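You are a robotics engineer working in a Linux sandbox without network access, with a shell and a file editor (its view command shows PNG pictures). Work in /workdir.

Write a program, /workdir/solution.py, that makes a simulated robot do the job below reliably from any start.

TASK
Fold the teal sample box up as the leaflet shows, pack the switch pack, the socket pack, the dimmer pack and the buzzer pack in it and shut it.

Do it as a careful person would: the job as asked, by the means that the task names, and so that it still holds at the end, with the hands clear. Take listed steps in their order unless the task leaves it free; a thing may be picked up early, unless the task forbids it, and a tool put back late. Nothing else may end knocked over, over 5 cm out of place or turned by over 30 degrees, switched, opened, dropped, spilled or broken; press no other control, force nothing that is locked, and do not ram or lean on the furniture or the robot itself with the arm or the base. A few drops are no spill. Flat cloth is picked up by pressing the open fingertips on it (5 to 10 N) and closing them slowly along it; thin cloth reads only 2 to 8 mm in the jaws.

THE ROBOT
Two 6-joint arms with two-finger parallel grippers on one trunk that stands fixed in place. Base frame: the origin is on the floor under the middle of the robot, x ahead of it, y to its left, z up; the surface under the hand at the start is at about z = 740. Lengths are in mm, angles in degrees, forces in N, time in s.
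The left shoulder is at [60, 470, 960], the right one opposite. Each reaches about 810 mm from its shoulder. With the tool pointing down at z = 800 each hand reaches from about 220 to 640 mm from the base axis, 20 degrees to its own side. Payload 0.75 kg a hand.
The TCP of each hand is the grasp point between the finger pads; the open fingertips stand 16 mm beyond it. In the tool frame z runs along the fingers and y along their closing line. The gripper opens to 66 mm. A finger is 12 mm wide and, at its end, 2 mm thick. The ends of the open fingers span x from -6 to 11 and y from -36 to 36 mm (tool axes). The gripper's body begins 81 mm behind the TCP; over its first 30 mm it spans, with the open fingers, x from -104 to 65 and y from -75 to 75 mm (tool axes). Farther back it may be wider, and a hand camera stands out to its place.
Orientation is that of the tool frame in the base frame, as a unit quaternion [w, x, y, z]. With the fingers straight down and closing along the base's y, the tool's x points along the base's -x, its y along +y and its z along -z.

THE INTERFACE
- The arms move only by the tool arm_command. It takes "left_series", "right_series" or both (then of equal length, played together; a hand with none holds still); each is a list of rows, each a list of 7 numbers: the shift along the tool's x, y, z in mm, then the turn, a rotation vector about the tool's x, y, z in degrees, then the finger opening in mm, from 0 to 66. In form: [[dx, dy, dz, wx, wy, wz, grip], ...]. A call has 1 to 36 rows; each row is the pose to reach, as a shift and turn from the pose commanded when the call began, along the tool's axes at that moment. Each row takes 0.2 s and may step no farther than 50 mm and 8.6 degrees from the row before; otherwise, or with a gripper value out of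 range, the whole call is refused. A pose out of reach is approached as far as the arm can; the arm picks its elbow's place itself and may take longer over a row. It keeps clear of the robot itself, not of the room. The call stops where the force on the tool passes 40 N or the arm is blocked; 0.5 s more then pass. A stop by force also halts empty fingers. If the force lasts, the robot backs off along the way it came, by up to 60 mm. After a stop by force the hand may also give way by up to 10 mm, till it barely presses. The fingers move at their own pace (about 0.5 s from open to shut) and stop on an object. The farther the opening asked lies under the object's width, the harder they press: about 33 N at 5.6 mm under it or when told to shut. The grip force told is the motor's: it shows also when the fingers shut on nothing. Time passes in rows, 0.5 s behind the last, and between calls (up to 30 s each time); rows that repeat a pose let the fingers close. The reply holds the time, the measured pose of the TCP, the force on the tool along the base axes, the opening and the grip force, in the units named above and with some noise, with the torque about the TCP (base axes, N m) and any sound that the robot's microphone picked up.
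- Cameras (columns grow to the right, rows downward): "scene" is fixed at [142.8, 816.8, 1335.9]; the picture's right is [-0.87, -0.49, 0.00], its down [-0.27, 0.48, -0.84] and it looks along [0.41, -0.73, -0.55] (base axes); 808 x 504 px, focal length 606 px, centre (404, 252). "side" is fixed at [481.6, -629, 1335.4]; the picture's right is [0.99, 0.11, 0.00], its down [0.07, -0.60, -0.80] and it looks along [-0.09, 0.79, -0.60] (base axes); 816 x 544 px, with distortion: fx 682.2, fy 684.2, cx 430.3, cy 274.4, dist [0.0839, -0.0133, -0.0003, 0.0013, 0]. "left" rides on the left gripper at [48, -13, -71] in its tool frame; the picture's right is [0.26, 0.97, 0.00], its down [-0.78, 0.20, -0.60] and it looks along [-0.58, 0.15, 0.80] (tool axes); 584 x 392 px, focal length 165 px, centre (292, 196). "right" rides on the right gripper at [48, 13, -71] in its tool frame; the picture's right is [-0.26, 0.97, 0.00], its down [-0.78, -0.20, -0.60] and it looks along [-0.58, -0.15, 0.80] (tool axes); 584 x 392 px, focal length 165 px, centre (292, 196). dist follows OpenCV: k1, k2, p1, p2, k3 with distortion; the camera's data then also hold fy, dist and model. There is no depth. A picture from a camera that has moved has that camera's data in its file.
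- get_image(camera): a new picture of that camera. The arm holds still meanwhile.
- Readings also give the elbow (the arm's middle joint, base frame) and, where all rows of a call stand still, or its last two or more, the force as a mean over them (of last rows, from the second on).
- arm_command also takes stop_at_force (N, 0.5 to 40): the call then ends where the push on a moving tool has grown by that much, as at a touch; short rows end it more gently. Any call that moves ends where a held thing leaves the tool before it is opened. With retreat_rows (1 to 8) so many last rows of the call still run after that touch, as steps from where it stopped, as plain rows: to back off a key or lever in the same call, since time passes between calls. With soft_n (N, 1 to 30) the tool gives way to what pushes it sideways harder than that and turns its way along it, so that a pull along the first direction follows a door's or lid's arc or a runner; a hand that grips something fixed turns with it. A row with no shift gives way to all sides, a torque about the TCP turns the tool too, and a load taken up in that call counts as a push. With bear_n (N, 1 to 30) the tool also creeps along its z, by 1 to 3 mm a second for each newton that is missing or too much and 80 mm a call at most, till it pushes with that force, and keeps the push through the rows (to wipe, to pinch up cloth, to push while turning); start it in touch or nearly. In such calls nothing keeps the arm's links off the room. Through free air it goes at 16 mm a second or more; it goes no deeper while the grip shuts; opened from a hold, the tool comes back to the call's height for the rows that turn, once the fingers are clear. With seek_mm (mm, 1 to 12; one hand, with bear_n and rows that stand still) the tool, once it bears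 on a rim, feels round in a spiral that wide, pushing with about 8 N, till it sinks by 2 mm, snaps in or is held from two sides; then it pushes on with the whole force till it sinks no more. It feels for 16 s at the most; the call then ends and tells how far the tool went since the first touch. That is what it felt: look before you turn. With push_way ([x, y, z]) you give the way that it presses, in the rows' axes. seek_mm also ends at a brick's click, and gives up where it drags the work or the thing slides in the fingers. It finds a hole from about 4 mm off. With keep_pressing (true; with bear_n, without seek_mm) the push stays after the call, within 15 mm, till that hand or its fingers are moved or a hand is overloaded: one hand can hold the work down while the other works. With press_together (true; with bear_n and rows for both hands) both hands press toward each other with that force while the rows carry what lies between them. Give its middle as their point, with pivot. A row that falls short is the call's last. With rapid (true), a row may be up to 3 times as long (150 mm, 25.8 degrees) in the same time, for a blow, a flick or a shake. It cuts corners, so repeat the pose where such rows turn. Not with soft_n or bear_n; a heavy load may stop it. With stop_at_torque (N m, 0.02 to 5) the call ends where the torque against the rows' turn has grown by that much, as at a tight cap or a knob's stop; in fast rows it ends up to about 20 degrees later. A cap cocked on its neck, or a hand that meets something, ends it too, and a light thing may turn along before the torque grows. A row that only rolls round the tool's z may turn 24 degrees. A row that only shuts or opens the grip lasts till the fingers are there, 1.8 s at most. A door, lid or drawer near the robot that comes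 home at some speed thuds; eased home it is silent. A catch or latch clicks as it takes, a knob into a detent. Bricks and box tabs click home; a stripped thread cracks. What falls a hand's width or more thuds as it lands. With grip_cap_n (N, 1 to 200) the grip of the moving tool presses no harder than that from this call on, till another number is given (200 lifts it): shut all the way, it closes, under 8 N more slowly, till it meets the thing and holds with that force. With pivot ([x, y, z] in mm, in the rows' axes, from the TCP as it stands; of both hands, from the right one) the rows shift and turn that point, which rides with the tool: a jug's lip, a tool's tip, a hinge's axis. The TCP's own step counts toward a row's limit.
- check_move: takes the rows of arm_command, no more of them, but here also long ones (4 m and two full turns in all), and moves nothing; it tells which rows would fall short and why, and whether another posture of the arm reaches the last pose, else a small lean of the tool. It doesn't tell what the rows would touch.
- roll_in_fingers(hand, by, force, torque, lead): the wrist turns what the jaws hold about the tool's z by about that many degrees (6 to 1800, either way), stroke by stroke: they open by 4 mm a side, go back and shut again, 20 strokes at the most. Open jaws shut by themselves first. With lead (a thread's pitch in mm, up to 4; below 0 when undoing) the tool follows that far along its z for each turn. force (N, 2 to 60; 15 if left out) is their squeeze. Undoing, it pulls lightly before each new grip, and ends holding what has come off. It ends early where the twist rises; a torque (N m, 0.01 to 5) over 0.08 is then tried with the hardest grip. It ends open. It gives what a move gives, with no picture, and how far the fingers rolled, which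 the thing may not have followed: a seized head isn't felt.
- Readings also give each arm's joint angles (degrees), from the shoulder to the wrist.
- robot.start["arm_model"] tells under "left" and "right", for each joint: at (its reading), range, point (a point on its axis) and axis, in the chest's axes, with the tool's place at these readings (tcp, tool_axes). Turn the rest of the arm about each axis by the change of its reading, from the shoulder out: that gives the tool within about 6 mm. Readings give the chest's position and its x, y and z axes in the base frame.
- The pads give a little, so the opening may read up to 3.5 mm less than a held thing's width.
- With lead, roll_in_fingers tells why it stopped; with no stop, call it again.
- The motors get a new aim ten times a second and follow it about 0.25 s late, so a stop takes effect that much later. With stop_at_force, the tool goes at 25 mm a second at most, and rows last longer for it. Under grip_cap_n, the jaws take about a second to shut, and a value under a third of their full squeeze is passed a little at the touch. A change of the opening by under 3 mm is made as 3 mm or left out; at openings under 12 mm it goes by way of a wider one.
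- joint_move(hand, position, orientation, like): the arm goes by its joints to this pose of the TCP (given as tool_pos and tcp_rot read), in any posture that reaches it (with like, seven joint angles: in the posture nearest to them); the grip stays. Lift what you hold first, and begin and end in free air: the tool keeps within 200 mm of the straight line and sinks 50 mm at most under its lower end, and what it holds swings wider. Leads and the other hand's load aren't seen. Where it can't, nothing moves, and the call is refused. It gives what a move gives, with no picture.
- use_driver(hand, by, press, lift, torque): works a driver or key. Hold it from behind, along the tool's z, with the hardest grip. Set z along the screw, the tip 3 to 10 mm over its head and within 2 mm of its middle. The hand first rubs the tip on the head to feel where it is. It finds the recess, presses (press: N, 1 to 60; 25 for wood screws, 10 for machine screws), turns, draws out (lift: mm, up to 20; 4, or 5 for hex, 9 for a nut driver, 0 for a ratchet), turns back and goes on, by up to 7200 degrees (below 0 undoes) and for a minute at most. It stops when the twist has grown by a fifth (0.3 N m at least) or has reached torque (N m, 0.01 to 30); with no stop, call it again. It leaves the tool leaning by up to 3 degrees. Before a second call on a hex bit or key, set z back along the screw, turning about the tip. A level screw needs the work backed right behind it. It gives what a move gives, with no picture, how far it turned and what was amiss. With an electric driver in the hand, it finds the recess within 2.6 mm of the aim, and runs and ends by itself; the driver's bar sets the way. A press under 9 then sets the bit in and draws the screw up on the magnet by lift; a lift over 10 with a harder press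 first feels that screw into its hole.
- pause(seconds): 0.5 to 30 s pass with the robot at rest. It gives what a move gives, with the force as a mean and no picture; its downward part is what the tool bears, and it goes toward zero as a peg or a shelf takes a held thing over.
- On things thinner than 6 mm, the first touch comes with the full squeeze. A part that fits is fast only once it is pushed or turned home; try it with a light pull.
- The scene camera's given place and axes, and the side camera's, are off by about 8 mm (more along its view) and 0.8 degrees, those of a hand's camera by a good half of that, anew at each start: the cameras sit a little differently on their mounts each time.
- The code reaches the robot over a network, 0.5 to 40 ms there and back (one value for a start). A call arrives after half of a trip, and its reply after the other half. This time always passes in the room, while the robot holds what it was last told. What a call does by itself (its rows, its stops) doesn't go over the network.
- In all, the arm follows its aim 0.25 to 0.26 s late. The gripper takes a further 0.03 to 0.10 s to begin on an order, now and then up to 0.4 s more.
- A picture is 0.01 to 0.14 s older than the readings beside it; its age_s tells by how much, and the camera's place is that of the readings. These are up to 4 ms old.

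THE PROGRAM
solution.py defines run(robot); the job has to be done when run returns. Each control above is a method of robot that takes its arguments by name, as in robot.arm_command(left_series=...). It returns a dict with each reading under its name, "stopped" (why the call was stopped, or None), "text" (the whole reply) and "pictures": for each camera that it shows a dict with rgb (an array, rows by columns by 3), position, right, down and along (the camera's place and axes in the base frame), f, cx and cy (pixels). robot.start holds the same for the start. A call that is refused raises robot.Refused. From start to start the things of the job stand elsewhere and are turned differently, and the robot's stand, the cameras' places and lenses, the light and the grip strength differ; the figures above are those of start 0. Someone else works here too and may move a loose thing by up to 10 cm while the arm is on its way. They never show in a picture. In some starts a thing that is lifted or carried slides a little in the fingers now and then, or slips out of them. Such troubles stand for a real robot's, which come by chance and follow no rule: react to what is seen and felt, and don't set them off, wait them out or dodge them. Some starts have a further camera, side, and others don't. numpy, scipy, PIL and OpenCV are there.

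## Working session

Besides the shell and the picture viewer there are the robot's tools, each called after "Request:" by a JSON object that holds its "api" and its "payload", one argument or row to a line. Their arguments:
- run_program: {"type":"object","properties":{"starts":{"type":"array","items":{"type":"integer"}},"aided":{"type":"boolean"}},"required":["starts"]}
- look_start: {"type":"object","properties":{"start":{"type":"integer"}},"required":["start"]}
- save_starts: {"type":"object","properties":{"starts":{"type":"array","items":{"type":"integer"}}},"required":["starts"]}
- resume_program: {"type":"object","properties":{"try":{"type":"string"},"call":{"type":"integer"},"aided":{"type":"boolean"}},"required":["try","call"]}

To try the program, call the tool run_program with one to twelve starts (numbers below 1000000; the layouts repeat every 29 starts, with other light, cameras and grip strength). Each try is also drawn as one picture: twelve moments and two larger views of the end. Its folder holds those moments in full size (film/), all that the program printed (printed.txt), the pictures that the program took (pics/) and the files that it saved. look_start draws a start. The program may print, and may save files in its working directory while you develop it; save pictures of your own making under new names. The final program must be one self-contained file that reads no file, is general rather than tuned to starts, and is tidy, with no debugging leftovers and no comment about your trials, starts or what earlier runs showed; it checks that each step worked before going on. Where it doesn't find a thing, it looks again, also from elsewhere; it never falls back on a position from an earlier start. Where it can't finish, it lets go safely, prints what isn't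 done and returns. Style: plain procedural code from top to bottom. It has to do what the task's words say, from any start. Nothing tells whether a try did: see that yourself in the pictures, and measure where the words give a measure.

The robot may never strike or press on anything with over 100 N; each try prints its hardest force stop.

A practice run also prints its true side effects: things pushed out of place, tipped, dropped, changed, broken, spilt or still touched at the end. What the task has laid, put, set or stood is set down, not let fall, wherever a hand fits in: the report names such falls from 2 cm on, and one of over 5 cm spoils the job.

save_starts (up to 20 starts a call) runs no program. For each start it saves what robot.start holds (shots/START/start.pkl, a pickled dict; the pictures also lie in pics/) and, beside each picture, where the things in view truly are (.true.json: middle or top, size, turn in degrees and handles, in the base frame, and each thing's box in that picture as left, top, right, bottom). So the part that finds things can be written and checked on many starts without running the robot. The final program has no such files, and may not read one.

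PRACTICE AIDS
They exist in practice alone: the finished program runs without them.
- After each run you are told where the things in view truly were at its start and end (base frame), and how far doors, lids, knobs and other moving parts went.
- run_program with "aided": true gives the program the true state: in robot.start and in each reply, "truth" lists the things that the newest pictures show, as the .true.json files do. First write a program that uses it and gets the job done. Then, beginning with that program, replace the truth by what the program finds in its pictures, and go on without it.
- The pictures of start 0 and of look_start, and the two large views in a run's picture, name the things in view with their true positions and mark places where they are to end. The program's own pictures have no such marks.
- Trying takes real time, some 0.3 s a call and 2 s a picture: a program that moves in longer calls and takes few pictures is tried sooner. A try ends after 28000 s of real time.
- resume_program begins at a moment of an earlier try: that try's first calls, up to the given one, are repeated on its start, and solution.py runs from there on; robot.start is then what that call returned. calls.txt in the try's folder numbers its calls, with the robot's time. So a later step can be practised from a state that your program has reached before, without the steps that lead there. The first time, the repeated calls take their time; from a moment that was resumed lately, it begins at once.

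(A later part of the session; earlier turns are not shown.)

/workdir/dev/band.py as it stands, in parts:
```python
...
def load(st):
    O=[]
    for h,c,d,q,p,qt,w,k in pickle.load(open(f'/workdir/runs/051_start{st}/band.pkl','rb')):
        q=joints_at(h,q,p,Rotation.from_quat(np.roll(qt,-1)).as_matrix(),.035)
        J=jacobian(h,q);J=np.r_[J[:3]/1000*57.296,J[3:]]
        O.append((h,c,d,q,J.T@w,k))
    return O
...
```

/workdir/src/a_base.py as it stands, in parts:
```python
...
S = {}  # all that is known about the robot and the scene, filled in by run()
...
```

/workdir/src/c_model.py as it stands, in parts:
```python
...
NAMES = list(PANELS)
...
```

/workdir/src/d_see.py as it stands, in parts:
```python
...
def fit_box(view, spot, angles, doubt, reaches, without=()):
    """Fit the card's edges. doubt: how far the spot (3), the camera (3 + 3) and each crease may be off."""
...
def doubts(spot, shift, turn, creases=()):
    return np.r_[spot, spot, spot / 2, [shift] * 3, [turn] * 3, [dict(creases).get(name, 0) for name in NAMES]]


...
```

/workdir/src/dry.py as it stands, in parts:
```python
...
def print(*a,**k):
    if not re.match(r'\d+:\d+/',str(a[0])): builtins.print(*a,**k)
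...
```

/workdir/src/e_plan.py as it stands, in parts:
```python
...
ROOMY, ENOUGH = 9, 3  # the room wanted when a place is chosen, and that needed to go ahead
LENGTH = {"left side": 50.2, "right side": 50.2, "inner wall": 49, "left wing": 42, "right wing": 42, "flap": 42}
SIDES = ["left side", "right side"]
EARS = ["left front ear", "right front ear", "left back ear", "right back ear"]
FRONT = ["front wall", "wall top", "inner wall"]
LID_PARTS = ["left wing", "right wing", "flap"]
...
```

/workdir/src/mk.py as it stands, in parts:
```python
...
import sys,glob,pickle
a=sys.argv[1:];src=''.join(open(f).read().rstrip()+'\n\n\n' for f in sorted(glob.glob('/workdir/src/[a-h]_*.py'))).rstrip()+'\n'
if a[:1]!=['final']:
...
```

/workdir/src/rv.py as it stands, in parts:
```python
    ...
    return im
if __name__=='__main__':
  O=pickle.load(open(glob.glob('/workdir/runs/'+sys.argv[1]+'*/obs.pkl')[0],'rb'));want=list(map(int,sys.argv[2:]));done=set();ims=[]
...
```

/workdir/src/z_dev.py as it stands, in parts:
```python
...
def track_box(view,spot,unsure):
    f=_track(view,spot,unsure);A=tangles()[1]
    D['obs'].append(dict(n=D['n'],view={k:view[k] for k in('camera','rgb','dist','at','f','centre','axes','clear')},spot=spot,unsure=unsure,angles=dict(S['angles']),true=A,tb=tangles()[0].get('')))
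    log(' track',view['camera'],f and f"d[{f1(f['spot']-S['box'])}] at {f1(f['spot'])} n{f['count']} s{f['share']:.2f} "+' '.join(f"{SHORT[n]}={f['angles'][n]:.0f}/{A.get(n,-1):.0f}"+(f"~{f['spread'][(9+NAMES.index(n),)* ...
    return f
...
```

```bash
cd /workdir/src; cat rv.py; cat > /workdir/dev/wt.py <<'EOF'
import sys,pickle,glob
for f in sorted(glob.glob('/workdir/src/[a-h]_*.py')): exec(open(f).read())
def views(run):
    for o in pickle.load(open(f'/workdir/runs/{run}/obs.pkl','rb')):
        v=dict(o['view']);v['rgb']=cv2.imdecode(v['rgb'],1);v['clear']=cv2.imdecode(v['clear'],0)
        red, green, blue = cv2.split(cv2.GaussianBlur(v["rgb"].astype(np.float32), (0, 0), 0.7))
        v["chroma"] = (green + blue) / 2 - red - 1.5 * np.maximum(np.abs(blue - 1.03 * green) - 0.12 * green - 3, 0)
        v["teal"] = v["chroma"] / ((green + blue) / 2 + 8);v["light"] = cv2.max(cv2.max(red, green), blue)
        yield o,v
if __name__=='__main__':
  for run in ('052_start6','050_start6','050_start16','050_start22'):
    seen=set()
    for o,v in views(run):
        T=o['true'];a=o['angles']
        if T.get('wall top',0)+T.get('inner wall',0)<10 or o['n'] in seen or abs(T.get('front wall',0))>4: continue
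        seen.add(o['n']);S['angles']=dict(a);f=track_box(v,o['spot'],o['unsure'])
        if not f: continue
        g=fit_box(v,f['spot'],f['angles'],doubts(8,.5,.2,{**{n:3 for n in NAMES[1:] if f['angles'][n]>4},'front wall':1,'wall top':30,'inner wall':30}),(4,3,3))
        i=9+NAMES.index('wall top')
        print(run[4:],o['n'],v['camera'][0],'true %.0f %.0f'%(T.get('wall top',-1),T.get('inner wall',-1)),'fit %.0f %.0f sd %.0f'%(g['angles']['wall top'],g['angles']['inner wall'],g['spread'][i,i]**.5),end=' | ')
    print()
EOF
python3 /workdir/dev/wt.py
```

```text
# rv.py run [n...] : re-run the tracking on logged pictures; draws to tmp/a.png when calls are given
import sys,glob,pickle,time
exec(''.join(open(f).read() for f in sorted(glob.glob('/workdir/src/[a-e]_*.py'))))
np.set_printoptions(precision=1,suppress=True,linewidth=170)
exec([l for l in open('/workdir/src/z_dev.py') if l.startswith('SHORT')][0])
def unpack(o):
    v=dict(o['view']);v['rgb']=cv2.imdecode(v['rgb'],-1);v['clear']=cv2.imdecode(v['clear'],-1)
    src=open('/workdir/src/d_see.py').read();a=src.index('    red, green, blue = cv2.split');b=src.index('    view["clear"] = cv2.erode')
    exec('if 1:\n'+src[a:b],globals(),dict(view=v,picture=v));return v
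def draw(view,spot,angles):
    im=np.ascontiguousarray((255*(view['rgb']/255.)**.75).astype(np.uint8));im[view['clear']==0]//=2
    P,f,a,l=box_edges(view,spot,angles);t=rot(2,spot[2]);px,n,o,fo=find_edges(view,placed(bent(folded(angles),P,f),spot),a@t.T,l@t.T,3)
    for p,k,oo in zip(px,fo,o): cv2.circle(im,p.round().astype(int).tolist(),1,(255,255,0) if k and abs(oo)<1.2 else (255,0,0),-1)
    return im
if __name__=='__main__':
  O=pickle.load(open(glob.glob('/workdir/runs/'+sys.argv[1]+'*/obs.pkl')[0],'rb'));want=list(map(int,sys.argv[2:]));done=set();ims=[]
  for o in O:
    if o['n'] in done or (want and o['n'] not in want): continue
    done.add(o['n']);v=unpack(o);S['angles']=o['angles'];t=time.time();f=track_box(v,o['spot'],o['unsure']);A=o['true']
    print(o['n'],f and f"{f['spot']} n{f['count']} s{f['share']:.2f} "+' '.join(f"{SHORT[n]}={f['angles'][n]:.0f}/{A.get(n,-1):.0f}" for n in SHORT if n in o['unsure'] or abs(f['angles'][n]-A.get(n,f['angles'][n]))>4),f and [SHORT[n] for n in f['lost']],f'{time.time()-t:.1f}s')
    if want: im=draw(f['view'],f['spot'],f['angles']) if f else draw(v,o['spot'],o['angles']);cv2.putText(im,str(o['n']),(4,16),0,.5,(255,255,0),1);ims.append(im[:330])
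  if ims:
    if len(ims)%2 and len(ims)>1: ims.append(ims[0]*0)
    cv2.imwrite('/workdir/tmp/a.png',(np.vstack([np.hstack(ims[i:i+2]) for i in range(0,len(ims),2)]))[...,::-1])
start6 281 l true 3 12 fit -15 30 sd 5 | start6 283 l true 3 12 fit -1 15 sd 9 | start6 287 r true 3 12 fit -10 25 sd 9 | start6 294 r true 6 37 fit -2 44 sd 8 | start6 298 l true 6 37 fit 35 5 sd 19 | start6 304 l true 6 37 fit 34 2 sd 19 | start6 319 l true -1 37 fit 35 3 sd 30 | start6 324 r true 6 37 fit 20 21 sd 9 | 
start6 281 l true 12 0 fit -11 24 sd 6 | start6 290 l true 22 3 fit 0 26 sd 6 | start6 292 l true 22 3 fit 23 3 sd 19 | start6 301 l true 22 3 fit 26 0 sd 20 | start6 303 l true 22 -1 fit 26 -0 sd 17 | start6 309 r true 22 3 fit 24 -1 sd 20 | 
start16 317 l true 2 16 fit -5 22 sd 7 | start16 319 l true 2 16 fit 17 -0 sd 20 | start16 326 l true 2 16 fit 17 0 sd 20 | start16 343 l true -1 16 fit 19 -1 sd 14 | start16 349 r true 2 16 fit 17 -2 sd 20 | 
start22 318 l true 5 12 fit -10 27 sd 6 | start22 326 r true 5 12 fit 15 -0 sd 20 | 
```

```bash
cd /workdir; wc -l src/*.py
```

```text
   211 src/a_base.py
   122 src/b_move.py
   231 src/c_model.py
   371 src/d_see.py
    41 src/dry.py
   311 src/e_plan.py
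     4 src/ed.py
   216 src/f_find.py
   476 src/g_skill.py
    36 src/h_main.py
    12 src/mk.py
    24 src/rv.py
    25 src/study.py
    81 src/z_dev.py
  2161 total
```

```bash
cd /workdir/src; cat c_model.py
```

```text
# ---------------------------------------------------------------- the box and the packs

CARD = 3.0
PACK = np.array([54.0, 42, 30])
PACK_COLOURS = {  # hue, the spread of the hue, least saturation
    "switch pack": (220, 17, .3), "socket pack": (25, 12, .3), "dimmer pack": (268, 26, .2), "buzzer pack": (0, 12, .3)}
PACK_PLACES = ([34.5, 26], [-34.5, 26], [34.5, -23], [-34.5, -23])


def both_sides(half):
    return half + [(-x, y) for x, y in half[::-1]]


def blank():
    """The flat blank: name -> (parent, a point on its crease, the way from there across it, its outline)."""
    panels = {
        "floor": (None, (0, 69), (0, -1), both_sides([(84, -69), (84, 69)])),
        "front wall": ("floor", (0, -69), (0, -1), both_sides([(85, -119), (85, -69)])),
        "wall top": ("front wall", (0, -119), (0, -1), both_sides([(81.5, -126), (81.5, -119)])),
        "inner wall": ("wall top", (0, -126), (0, -1), both_sides([(78.5, -175), (81.5, -126)])),
        "back wall": ("floor", (0, 69), (0, 1), both_sides([(84, 69), (84, 119.4)])),
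        "lid": ("back wall", (0, 119.4), (0, 1), both_sides([(79.7, 119.4), (79.7, 247)])),
        "flap": ("lid", (0, 247), (0, 1), both_sides([(75, 247), (63.1, 289)]))}
    ear = [(87.5, 65.7), (132.3, 65.7), (132.3, 102.8), (122.3, 123), (87.5, 123)]
    wing = [(79.7, 124.9), (88.2, 127.1), (95.8, 132), (103.2, 139.5), (112.4, 153), (121.7, 171.2), (121.7, 224.1),
            (79.7, 240.7)]
    for side, s in (("left ", -1), ("right ", 1)):
        panels[side + "side"] = ("floor", (84 * s, 0), (s, 0), [(x * s, y) for x, y in (
            (84, -65.7), (134.2, -65.7), (134.2, 65.7), (84, 65.7))])
        panels[side + "back ear"] = (side + "side", (0, 65.7), (0, 1), [(x * s, y) for x, y in ear])
        panels[side + "front ear"] = (side + "side", (0, -65.7), (0, -1),
                                      [(x * s, -y - 3.5 * (y > 70)) for x, y in ear])
        panels[side + "wing"] = ("lid", (79.7 * s, 197), (s, 0), [(x * s, y) for x, y in wing])
    return {name: (parent, np.r_[at, CARD / 2], np.r_[way, 0.0], hull(outline))
            for name, (parent, at, way, outline) in panels.items()}


PANELS = blank()
NAMES = list(PANELS)
FLAT = dict.fromkeys(NAMES, 0.0)  # crease angles; that of the floor is its tilt about the back wall's crease


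def folded(angles):
    """For each panel the rotation and the shift that take its points from the flat blank to the box frame."""
    moves = {None: (np.eye(3), np.zeros(3))}
    for name, (parent, at, way, _) in PANELS.items():
        R, t = moves[parent]
        turn = rot(0, angles[name] * way[1]) if way[1] else rot(1, -angles[name] * way[0])
        moves[name] = (R @ turn, t + R @ (at - turn @ at))
    return np.array([moves[name][0] for name in NAMES]), np.array([moves[name][1] for name in NAMES])


def rim_samples():
    """Points along all panels' edges: panel, point, outward direction, and whether the edge is a cut one."""
    rows = []
    for i, (name, (_, _, _, outline)) in enumerate(PANELS.items()):
        creases = [(at, way) for child, (parent, at, way, _) in PANELS.items() if parent and name in (child, parent)]
        for a, b in zip(outline, np.roll(outline, -1, 0)):
            length, along = norm(b - a), unit(b - a)
            cut = not any(max(abs((end - at[:2]) @ way[:2]) for end in (a, b)) < 0.5 for at, way in creases)
            count = int((length - 4) / 5) + 1
            for p in a + along * (2 + (np.arange(count)[:, None] + .5) / count * (length - 4)):
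                tab = name == "inner wall" and p[1] < -174 and 27 < abs(p[0]) < 64
                if length > 8 and not tab:
                    rows.append((i, np.r_[p, CARD / 2], [along[1], -along[0], 0], cut))
    return [np.array(column) for column in zip(*rows)]


def face_samples():
    """Points spread over all panels: panel and point."""
    points = grid(np.arange(-128, 129, 16), np.arange(-167, 289, 16), [CARD / 2])
    return [np.array(column) for column in zip(*[
        (i, p) for i, name in enumerate(NAMES) for p in points[beyond(PANELS[name][3], points) < -3]])]


def carried_by(name):
    """Whether each panel turns with the crease of this one."""
    def hangs(panel):
        return panel is not None and (panel == name or hangs(PANELS[panel][0]))
    return np.array([hangs(panel) for panel in NAMES])


RIM_PANEL, RIM_POINT, RIM_OUT, RIM_CUT = rim_samples()
FACE_PANEL, FACE_POINT = face_samples()
CARRIED = np.array([carried_by(name) for name in NAMES])


def bent(moves, panels, points):
    """Points of the flat blank in the box frame."""
    return np.einsum("nij,nj->ni", moves[0][panels], points) + moves[1][panels]


def card_points(angles):
    """Points all over the card, in the box frame."""
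    return bent(folded(angles), np.r_[RIM_PANEL[::2], FACE_PANEL], np.r_[RIM_POINT[::2], FACE_POINT])


def rest_after(angle):
    """Where a crease springs back to after it was folded this far."""
    return max(0.63 * angle - 11, 0)


# ---------------------------------------------------------------- hand poses for each step, in the box frame

def lever_pose(name, way, inset, height, tilt, opening, squeeze=0):
    """One fingertip stands inset from a panel's crease, and the hand tilts so that the other one comes over it."""
    roll, along = way
    _, at, out, _ = PANELS[name]
    point = at * [1, 1, 0] + along * np.cross(EZ, out) - inset * out + height * EZ
    z, y = out * sin(tilt) - EZ * cos(tilt), out * cos(tilt) + EZ * sin(tilt)
    return aim(point, z, -roll * y, opening, roll, squeeze)


def lever_stroke(length, start, end):
    """The inset and the rows (panel angle, tilt, opening) that fold a panel of this length as far as one grip can."""
    inset = min((63.2 if start < 12 else 61) - length * cos(start) - sin(start) * (1.5 - .114 * length), length + 4)
    along, tilt, bite, rows = np.linspace(1, length, 50), -2.1 if start < 8 else 0, None, []
    for angle in np.arange(start, end + 1):
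        x = along * cos(angle) + 1.5 * sin(angle) + inset
        z = along * sin(angle) - 1.5 * cos(angle) - (1 if angle < 12 else 1.5)
        if bite is None:
            bite = max(0, z[-1] * cos(tilt) - x[-1] * sin(tilt))
        elif angle - tilt < 60:
            tilt = atan(z[-1], x[-1]) - np.degrees(np.arcsin(bite / np.hypot(x[-1], z[-1])))
        else:
            tilt += np.clip(min(40, atan(z[33], x[33])) - tilt, -2, 1)
        depth, across = z * cos(tilt) - x * sin(tilt), x * cos(tilt) + z * sin(tilt)
        rows.append((angle, tilt, (across - .114 * depth)[depth >= min(0, depth.max())].max() - 1))
        if tilt > 41 or (inset < length and across[-1] < 18):
            break
    return inset, rows


def press_pose(way, height=0):
    """Shut fingertips on a point, with the hand leaning toward an azimuth."""
    point, azimuth, lean, roll = way
    R = rot(2, azimuth) @ rot(1, lean) @ DOWN @ rot(2, roll)
    return on_corner(aim(np.add(point, height * EZ), R[:, 2], R[:, 1], 0))


def ear_pose(name, way, angle, opening=0, height=0):
    """A pinch on an ear of an upright side."""
    roll, lean = way
    sx, sy = PANELS[PANELS[name][0]][2][0], PANELS[name][2][1]
    out, face = np.array([-sx * sin(angle), sy * cos(angle), 0]), np.array([sx * cos(angle), sy * sin(angle), 0])
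    point = [sx * 85, sy * 65.7, 27 + height] + 42 * out
    return aim(point, out * sin(lean) - EZ * cos(lean), roll * face, opening)


def front_pose(way, y, z, lean, opening=0, finger=0, squeeze=0):
    """Jaws across the front wall, leaning outward; finger 1 is the inner one."""
    roll, x, sway = way
    R = rot(1, sway) @ rot(0, lean)
    return aim(np.array([x, y, z]), -R[:, 2], roll * R[:, 1], opening, roll * finger, squeeze)


def scoop_pose(way, front, top, inner, depth):
    """Shut fingertips that bear on the inner wall this far from its edge, with the three front creases so folded."""
    angles = np.cumsum([front, top, inner])
    slope = max(67, angles[2])
    y, z = [-69, CARD / 2] + [50, 7, 47] @ np.c_[-cos(angles), sin(angles)] + depth * np.r_[cos(slope), -sin(slope)]
    return front_pose(way, y, max(z, 4.5), 40)


# The inner fingertip's way (y, z) over the front wall, the hand's lean, and y of the outer fingertip.
ROLL = [(-66, 77, 38, -97), (-54, 74, 37, -87), (-46, 68, 36, -80), (-41, 61, 34, -75), (-38, 53, 30, -73.5),
        (-37, 44, 23, -73), (-40, 36, 14, -72.5), (-45, 31, 6, -72), (-51, 30, 0, -71.5)]


def roll_pose(way, y, z, lean, outer, squeeze=0):
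    """The inner finger bears on the inner wall and the outer one backs the front wall."""
    return front_pose(way, y, z, lean, (y - outer) / cos(lean), 1, squeeze)


def seat_pose(way, height):
    """Open fingertips across the top of the rolled front wall."""
    roll, lean = way
    return aim(np.array([0, -64.5, 54 + height]), EY * sin(lean) - EZ * cos(lean), roll * EX, 50)


def tip_up_pose(way, angle, opening=0, height=0):
    """A pinch on the front wall while the tray is tipped up about the back wall's crease."""
    p, R, _ = front_pose(way, -65.5, 16 + height, 0)
    at, turn = PANELS["floor"][1], rot(0, -angle)
    return at + turn @ (p - at), turn @ R, opening


def wall_pose(way, opening=0, height=0):
    """A pinch on an upright wall, to slide the box by."""
    name, along, roll, sway = way
    _, at, out, _ = PANELS[name]
    side = np.cross(EZ, out)
    point = at * [1, 1, 0] + along * side + (18 + height) * EZ - out * (3.5 if name == "front wall" else -1)
    return aim(point, -side * sin(sway) - EZ * cos(sway), roll * out, opening)


def lid_pose(way, back, lid):
    """The front finger on the outside of the lid, with the back wall and the lid at these angles."""
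    roll, x = way
    point = np.array([x, 69, CARD / 2]) + sum(length * np.array([0, cos(a), sin(a)]) for length, a in (
        (50.4, back), (110 - 0.95 * lid, back + lid), (2.5, back + lid - 90)))
    return aim(point, rot(0, -37) @ -EZ, roll * rot(0, -37) @ EY, 60, -roll)


def corner_pose(way, tilt):
    """The rear finger behind the back wall, and the front one tilted down on the lid."""
    roll, x = way
    return aim(np.array([x, 71.5, 38]), rot(0, -tilt) @ -EZ, roll * rot(0, -tilt) @ EY, 60, roll)


def lid_top_pose(way, height, tilt):
    """The front finger alone on top of the shut lid."""
    roll, x = way
    return aim(np.array([x, 14, height]), rot(0, -tilt) @ -EZ, roll * rot(0, -tilt) @ EY, 66, -roll)


def guide_pose(way, y, z):
    """The helping hand's fingertips, from the front: on top of the front wall, or before the lid's flap."""
    roll, azimuth = way
    R = rot(2, azimuth) @ rot(1, 45) @ DOWN
    return aim(np.array([0, y, z]), R[:, 2], roll * R[:, 1], 24 * (azimuth == -90))


def pack_pose(way, height=0, spare=12):
    """A grip on a pack, in the pack's frame; turn 0 and 180 take it by its length."""
    turn, lean = way
    R = rot(2, turn + 90) @ rot(1, lean) @ DOWN
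    point = (height + 12) * EZ + 8 * sin(lean) * (rot(2, turn + 90) @ -EX)
    return aim(point, R[:, 2], R[:, 1], max(PACK[turn // 90 % 2] + spare, 0))
```

```bash
cd /workdir/src; sed -n 1,330p g_skill.py
```

```text
# ---------------------------------------------------------------- making room

def on_box(pose):
    return placed_pose(pose, S["box"])


def come_to(hand, pose):
    """Bring a hand to a pose over the box and look. False if the box has been moved meanwhile."""
    spot, goal, now = S["box"], on_box(pose), wanted(hand)
    if norm(goal[0] - now[0]) > 50 or norm(log_rot(goal[1] @ now[1].T)) > 25:
        travel(hand, goal)
        see_box(hand)
    return apart(spot, S["box"]) < 20


def pinch(hand, pose, thickest, force):
    """Come down with open jaws and shut them on card. Whether they hold some."""
    go(hand, [on_box(pose)], grip_cap_n=force)
    settle(hand, 1.5)
    go(hand, [on_box(shifted(pose, 0, 0))], hold=4, touching=True)
    return 0.8 < width(hand) < thickest


def carry(name, hand, grip, goal, floor=0):
    """Take a pack to a spot on the table or on the box's floor. False if it has to be planned anew."""
    spot, size = S["packs"][name], PACK[grip[0] // 90 % 2]
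    rest(OTHER[hand])
    travel(hand, placed_pose(pack_pose(grip, 62), spot))
    view = look(hand)
    found = find_pack(view, name)
    if found is None:
        look_for_pack(name)
        return False
    seen = S["packs"][name] = np.r_[found[1][:2], spot[2] + wrap(2 * (found[1][2] - spot[2])) / 2]
    if norm((seen - spot)[:2]) > 20 or abs(seen[2] - spot[2]) > 20:
        return False
    go(hand, [placed_pose(pack_pose(grip, height), seen) for height in (40, 26)], grip_cap_n=12)
    settle(hand)
    go(hand, [placed_pose(pack_pose(grip), seen)])
    reached = norm(tip_of(measured(hand)) - tip_of(wanted(hand))) < 6
    if reached:
        go(hand, [placed_pose(pack_pose(grip, 0, -15), seen)], hold=4, touching=True)
    if not reached or abs(width(hand) - size) > 5:
        go(hand, [placed_pose(pack_pose(grip, height), seen) for height in (0, 0, 0, 62)])
        return False
    p, R, _ = pack_pose(grip)
    S[hand]["cargo"] = (grid((-.5, 0, .5), (-.5, 0, .5), [0]) * PACK - p) @ R
    del S["packs"][name]
    high = 68 if floor else 12
    held = go(hand, [placed_pose(pack_pose(grip, 14, -15), seen)], carrying=True) and travel(
        hand, placed_pose(pack_pose(grip, high, -15), goal), carrying=True)
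    S[hand]["cargo"] = np.zeros((0, 3))
    if abs(width(hand) - size) > 5:
        S["packs"][name] = np.r_[tip_of(measured(hand))[:2], 0]
        go(hand, [shifted(wanted(hand), 50 * EZ, 66)])
        return None
    if not held:
        travel(hand, placed_pose(pack_pose(grip, high, -15), goal), carrying=True)
    go(hand, [placed_pose(pack_pose(grip, floor + 7, -15), goal)], carrying=True)
    go(hand, [placed_pose(pack_pose(grip, floor, -15), goal)], push=-3 * EZ, step=4, carrying=True)
    go(hand, [placed_pose(pack_pose(grip, floor, 8), goal)], hold=2, touching=True)
    go(hand, [placed_pose(pack_pose(grip, height, 8), goal) for height in (floor + 25, 70)])
    S["packs"][name] = np.array(goal)
    return True


def put_aside(name, avoided):
    """Move a pack out of the way of these points."""
    for _ in range(5):
        spots = free_spots(name, avoided)
        price = norm((spots - S["packs"][name])[:, :2]) / 40 + np.clip(260 - norm((spots - S["box"])[:, :2]), 0, 99) / 10
        move = best_carry(name, spots, TABLE_GRIPS, price)
        if move is None:
            break
        done = carry(name, *move)
        if done:
            return
        if done is None:
            look_for_pack(name)
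    raise GiveUp(f"the {name} is in the way and cannot be moved")


def slide_box(struck, legs):
    """Slide the box by a wall along these legs, after clearing the packs from its way."""
    let_up()
    for name in struck:
        put_aside(name, placed_at_each(card_points(S["angles"])[::2], np.concatenate(legs)[::2]).reshape(-1, 3))
    for leg in legs:
        hand, way = wall_grip(leg)
        rest(OTHER[hand])
        if not come_to(hand, wall_pose(way, 36, 65)):
            return
        go(hand, [on_box(wall_pose(way, 36, 50))])
        if pinch(hand, wall_pose(way, 36), 12, 25):
            go(hand, [placed_pose(wall_pose(way), spot) for spot in leg[1:]], step=16, turn=4.5, touching=True)
            tip, R, _ = measured(hand)
            yaw = log_rot(R @ wall_pose(way)[1].T)[2]
            S["box"] = np.r_[(tip - rot(2, yaw) @ wall_pose(way)[0])[:2], yaw]
        go(hand, [on_box(wall_pose(way, 30, height)) for height in (0, 0, 0, 45, 75)])
        see_box(hand)


def make_room(steps, needed=1):
    """Slide the box, if it has a wall to be taken by, till the first so many of these steps have room."""
    for least in (ROOMY - 3, ENOUGH, ENOUGH, ENOUGH):
        if roomy_steps(steps[:needed], S["box"], least)[0] == needed:
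            return
        route = max(S["angles"][name] for name in SIDES) > 65 and not S["angles"]["floor"] > 10 and better_spot(steps)
        if not route or apart(route[1][-1][-1], S["box"]) < 8:
            return
        slide_box(*route)


def plan_for(step):
    """The hand, its way and the other hand's way for a step. Packs that are in the way are put aside."""
    if S["plan"] is None or S["plan"][0] != step or apart(S["plan"][1], S["box"]) > 20:
        make_room(WORK[WORK.index(step):WORK.index("seat") + 1] or WORK[WORK.index(step):])
        for _ in range(4):
            way = best_way(step, S["box"], S["packs"])
            tight = way or best_way(step, S["box"], (), 0)
            if tight is None:
                raise GiveUp(f"no hand reaches the box for the {step}")
            balls = stroke_balls(step, *tight[2:])
            gaps = {name: (pack_distance(balls, spot) - RADII[:balls.shape[1]]).min()
                    for name, spot in S["packs"].items()}
            if way or min(gaps.values(), default=0) >= 0:
                break
            let_up()
            put_aside(min(gaps, key=gaps.get), balls.reshape(-1, 3))
        S["plan"] = step, S["box"], tight[2:]
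    hand, way, helper = S["plan"][2]
    if S["holding"] != (OTHER[hand], helper):
        let_up()
    if helper is None:
        rest(OTHER[hand])
    return hand, way, helper


def hold_down(hand, way, pose_at, force):
    """Let a hand press the box on the table; pose_at gives its pose at a height. False if the box has been moved."""
    if S["holding"] != (hand, way):
        if not come_to(hand, pose_at(75)):
            return False
        go(hand, [on_box(pose_at(60)), on_box(pose_at(5))])
        settle(hand, 1.5)
    if not np.any(S[hand]["load"]):
        go(hand, [on_box(pose_at(1))], push=-force * EZ)
    S["holding"] = hand, way
    return True


def make_way(hand, helper_pose):
    """Send the working hand away if it is where the helping hand has to go."""
    if not is_holding(OTHER[hand]):
        poses = stacked([on_box(helper_pose), on_box(shifted(helper_pose, 75 * EZ))])
        if ball_gap(arm_balls(OTHER[hand], *poses), arm_balls(hand, *wanted(hand))) < 15:
            rest(hand)


# ---------------------------------------------------------------- folding

# For each lever-folded panel: the crease that yields, how far a stroke goes, the rest angle wanted and the least one.
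LEVERED = {"left side": ("left side", 136, 81, 72), "right side": ("right side", 136, 81, 72),
           "inner wall": ("wall top", 52, 8, 6), "left wing": ("left wing", 172, 94, 90),
           "right wing": ("right wing", 172, 94, 90), "flap": ("flap", 135, 68, 55)}


def lever(name, hand, way, start, end):
    """One stroke: a fingertip pins the card beside the crease while the other lifts the panel's edge over it."""
    inset, rows = lever_stroke(LENGTH[name], start, end)
    out, far = rot(2, S["box"][2]) @ PANELS[name][2], rows[-1][0] > 95

    def pose(height, tilt, opening, squeeze=0, back=0):
        return on_box(lever_pose(name, way, inset + back, height, tilt, opening, squeeze))

    _, tilt, gap = rows[0]
    edge, wide = LENGTH[name] * sin(start), 66 - 6 - LENGTH[name] * cos(start) - 1.5 * sin(start) - inset
    go(hand, [pose(edge + 14, tilt, 66, back=min(wide, 0) * (start > 20))], grip_cap_n=14 if far else 8, step=35)
    if start > 20:
        settle(hand, 1.5)
        go(hand, [pose(edge - 8, tilt, 66, back=min(wide, 0))])
    for _ in range(3):
        go(hand, [pose(7, tilt, 66)], hold=1)
        settle(hand)
        go(hand, [pose(4, tilt, 66, back=0.5)], push=-10 * EZ)
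        go(hand, [pose(4, tilt, gap, 5)], push=-10 * EZ - 2 * out, hold=2)
        if start >= 8 or -4 < width(hand) - gap < 2.5:
            break
        go(hand, [pose(8, tilt, width(hand))])
        tilt += 0.7 * np.sign(width(hand) - gap)
    rows = rows[:0:-4][::-1]
    go(hand, [pose(4, *row[1:], 4) for row in rows], push=-(16 if far else 14) * EZ - 3 * out)
    reached = atan(measured(hand)[1][:, 2] @ out, -measured(hand)[1][2, 2]), width(hand)
    rows = [row for row in rows if row[1] < reached[0] + 4 and row[2] > reached[1] - 8] or rows[:1]
    back = [row for row in rows[::-2] if row[0] > 0.55 * rows[-1][0] + 3] or rows[-1:]
    go(hand, [pose(4, *row[1:]) for row in back], push=-8 * EZ)
    angle, tilt, gap = back[-1]
    wide = min(66, gap + 10)
    go(hand, [pose(8, tilt, gap, -2), pose(9, tilt, wide), pose(9 + 10 * cos(tilt), tilt, wide, back=10 * sin(tilt)),
              pose(LENGTH[name] * sin(angle) + 12, 0, 66), pose(90, 0, 66)])
    return rows[-1][0]


def fold_panel(name):
    """Lever a panel over, stroke by stroke, till it rests far enough up."""
    crease, end, goal, least = LEVERED[name]
    idle = 0
    for _ in range(12):
        start = S["angles"][crease]
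        if start >= goal or (idle > 1 and start >= least) or idle > 3:
            break
        hand, way, _ = plan_for(name)
        if not come_to(hand, lever_pose(name, way, lever_stroke(LENGTH[name], start, end)[0], 90, 0, 66)):
            continue
        start = max(S["angles"][crease], 0)
        reached = lever(name, hand, way, start, min(end, 135) if start < 55 else end)
        expected = max(start, rest_after(reached) - 12 * (crease != name))
        S["angles"][crease] = (start + expected) / 2
        see_box(hand, {crease: max(6, (expected - start) / 3)})
        idle += S["angles"][crease] < start + 1.5
    if S["angles"][crease] < least:
        raise GiveUp(f"the {name} does not stay up")


def fold_sides():
    ways = {name: best_way(name, S["box"], (), 0) for name in SIDES}
    for name in sorted(SIDES, key=lambda name: -ways[name][1] if ways[name] and ways[name][1] < ROOMY else (
            -ROOMY if ways[name] else 99)):
        fold_panel(name)


def fold_ear(name):
    """Pinch an ear and turn it far enough in that it rests square to its side."""
    side, goal = PANELS[name][0], 86 if "back" in name else 83
    for attempt in range(6):
        if S["angles"][name] >= goal - 2 * attempt + 2:
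            return
        hand, way, helper = plan_for(name)
        make_way(hand, press_pose(helper))
        if not hold_down(OTHER[hand], helper, lambda height: press_pose(helper, height), 14):
            continue
        if not come_to(hand, ear_pose(name, way, S["angles"][name], 36, 65)):
            continue
        start, leaning = S["angles"][name], PANELS[side][2] * 27 / np.tan(np.radians(S["angles"][side]))
        go(hand, [on_box(shifted(ear_pose(name, way, start, 36, 45), leaning))])
        angle = start
        if pinch(hand, shifted(ear_pose(name, way, start, 36), leaning), 5, 30):
            turned = go(hand, [on_box(ear_pose(name, way, a)) for a in np.arange(start, 173, 6)], hold=1, touching=True)
            angle = 88 if turned else np.clip(ear_angle(name, hand, way), start, 88)
            go(hand, [on_box(ear_pose(name, way, a)) for a in np.linspace(ear_angle(name, hand, way), angle, 12)],
               touching=True)
        go(hand, [on_box(ear_pose(name, way, angle, *row)) for row in ((12, 0), (20, 0), (22, 45), (36, 70))])
        S["angles"][name] = angle * 0.95
        see_box(hand, {name: 8})
    raise GiveUp(f"the {name} does not stay in")


def ear_angle(name, hand, way):
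    """How far the hand that pinches an ear has turned it."""
    angles = np.arange(0, 175, 2)
    return angles[np.argmin([norm(log_rot(on_box(ear_pose(name, way, a))[1] @ measured(hand)[1].T)) for a in angles])]


def scoop(hand, way, rows):
    """Get the fingertips under the inner wall's edge, and push it through rows of crease angles and depth."""
    start = shifted(scoop_pose(way, *rows[0]), [0, -14, 0])
    go(hand, [on_box(shifted(start, [0, -6, 35])), on_box(start)], grip_cap_n=30)
    settle(hand, 1.2)
    go(hand, [on_box(scoop_pose(way, *row)) for row in rows], step=12, touching=True)


def curl_wall_top():
    """Start the crease of the wall top, with the other hand pinning the front wall, so that it will clear the ears."""
    for _ in range(5):
        fold_panel("inner wall")
        if S["angles"]["wall top"] + S["angles"]["inner wall"] > 28:
            return
        hand, way, helper = plan_for("curl")
        make_way(hand, press_pose(helper))
        if not hold_down(OTHER[hand], helper, lambda height: press_pose(helper, height), 16):
            continue
        if not come_to(hand, shifted(scoop_pose(way, 0, 0, 0, 0), [0, -20, 70])):
            continue
        start = S["angles"]["wall top"] + S["angles"]["inner wall"]
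        depth = np.clip(start - 3, 3, 14)
        rows = [(0, angle - 12 * angle / 90, 12 * angle / 90, np.interp(angle, (45, 90), (depth, 16)))
                for angle in np.linspace(start, 90, 9)]
        scoop(hand, way, rows)
        back = scoop_pose(way, 0, 30, 0, 16)
        go(hand, [on_box(shifted(back, by)) for by in ([0, -8, 10], [0, -25, 15], [0, -25, 60])])
        S["angles"].update({"wall top": 33, "inner wall": 3})
        see_box(hand, {"wall top": 10})
    raise GiveUp("the wall top does not bend")


def roll_over(hand, way):
    """Raise the front wall, and take the inner wall over the ears and down inside."""
    front, top, inner = (S["angles"][name] for name in FRONT)
    if top + inner < 70:
        scoop(hand, way, [(front, top, inner, 19)] + [
            (angle, top + 17, inner + 10, 19) for angle in np.linspace(front + 8, 58, 5)])
        rows = ROLL
    else:
        rows = [(-92, 110, 36, -135), (-88, 62, 36, -125), (-65, 69, 36, -100), *ROLL[2:]]
    go(hand, [on_box(roll_pose(way, *row)) for row in rows], push=-4 * EZ, step=14, grip_cap_n=30)


def squeeze_shut(hand, way):
    """Squeeze the inner wall to the front wall, and drag it down till its tabs catch in the floor."""
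    for height in (33, 40, 28, 43):
        go(hand, [on_box(roll_pose(way, -51, height, 0, -72))], hold=2, touching=True)
        go(hand, [on_box(front_pose(way, -65.5, height + 2, 0))], hold=8, touching=True, grip_cap_n=200)
        for drop in (5, 10, 15):
            go(hand, [on_box(front_pose(way, -65.5, height - drop, 0))], push=-18 * EZ, hold=1, grip_cap_n=14)
        if width(hand) < 10 or S["clicks"]:
            break
    z = unplaced(tip_of(measured(hand)), S["box"])[2]
    go(hand, [on_box(front_pose(way, -65.5, z, 0))], touching=True)
    go(hand, [on_box(front_pose(way, -63, z, 0, 60))], hold=4, touching=True)
    go(hand, [on_box(front_pose(way, -63, 100, 0, 66))])


def roll_front():
    """Stand the front wall up and roll the inner wall over the ears."""
    for _ in range(6):
        hand, way, helper = plan_for("roll")
        make_way(hand, press_pose(helper))
        if not hold_down(OTHER[hand], helper, lambda height: press_pose(helper, height), 16):
            continue
        if not come_to(hand, front_pose(way, -170, 95, 36)):
```

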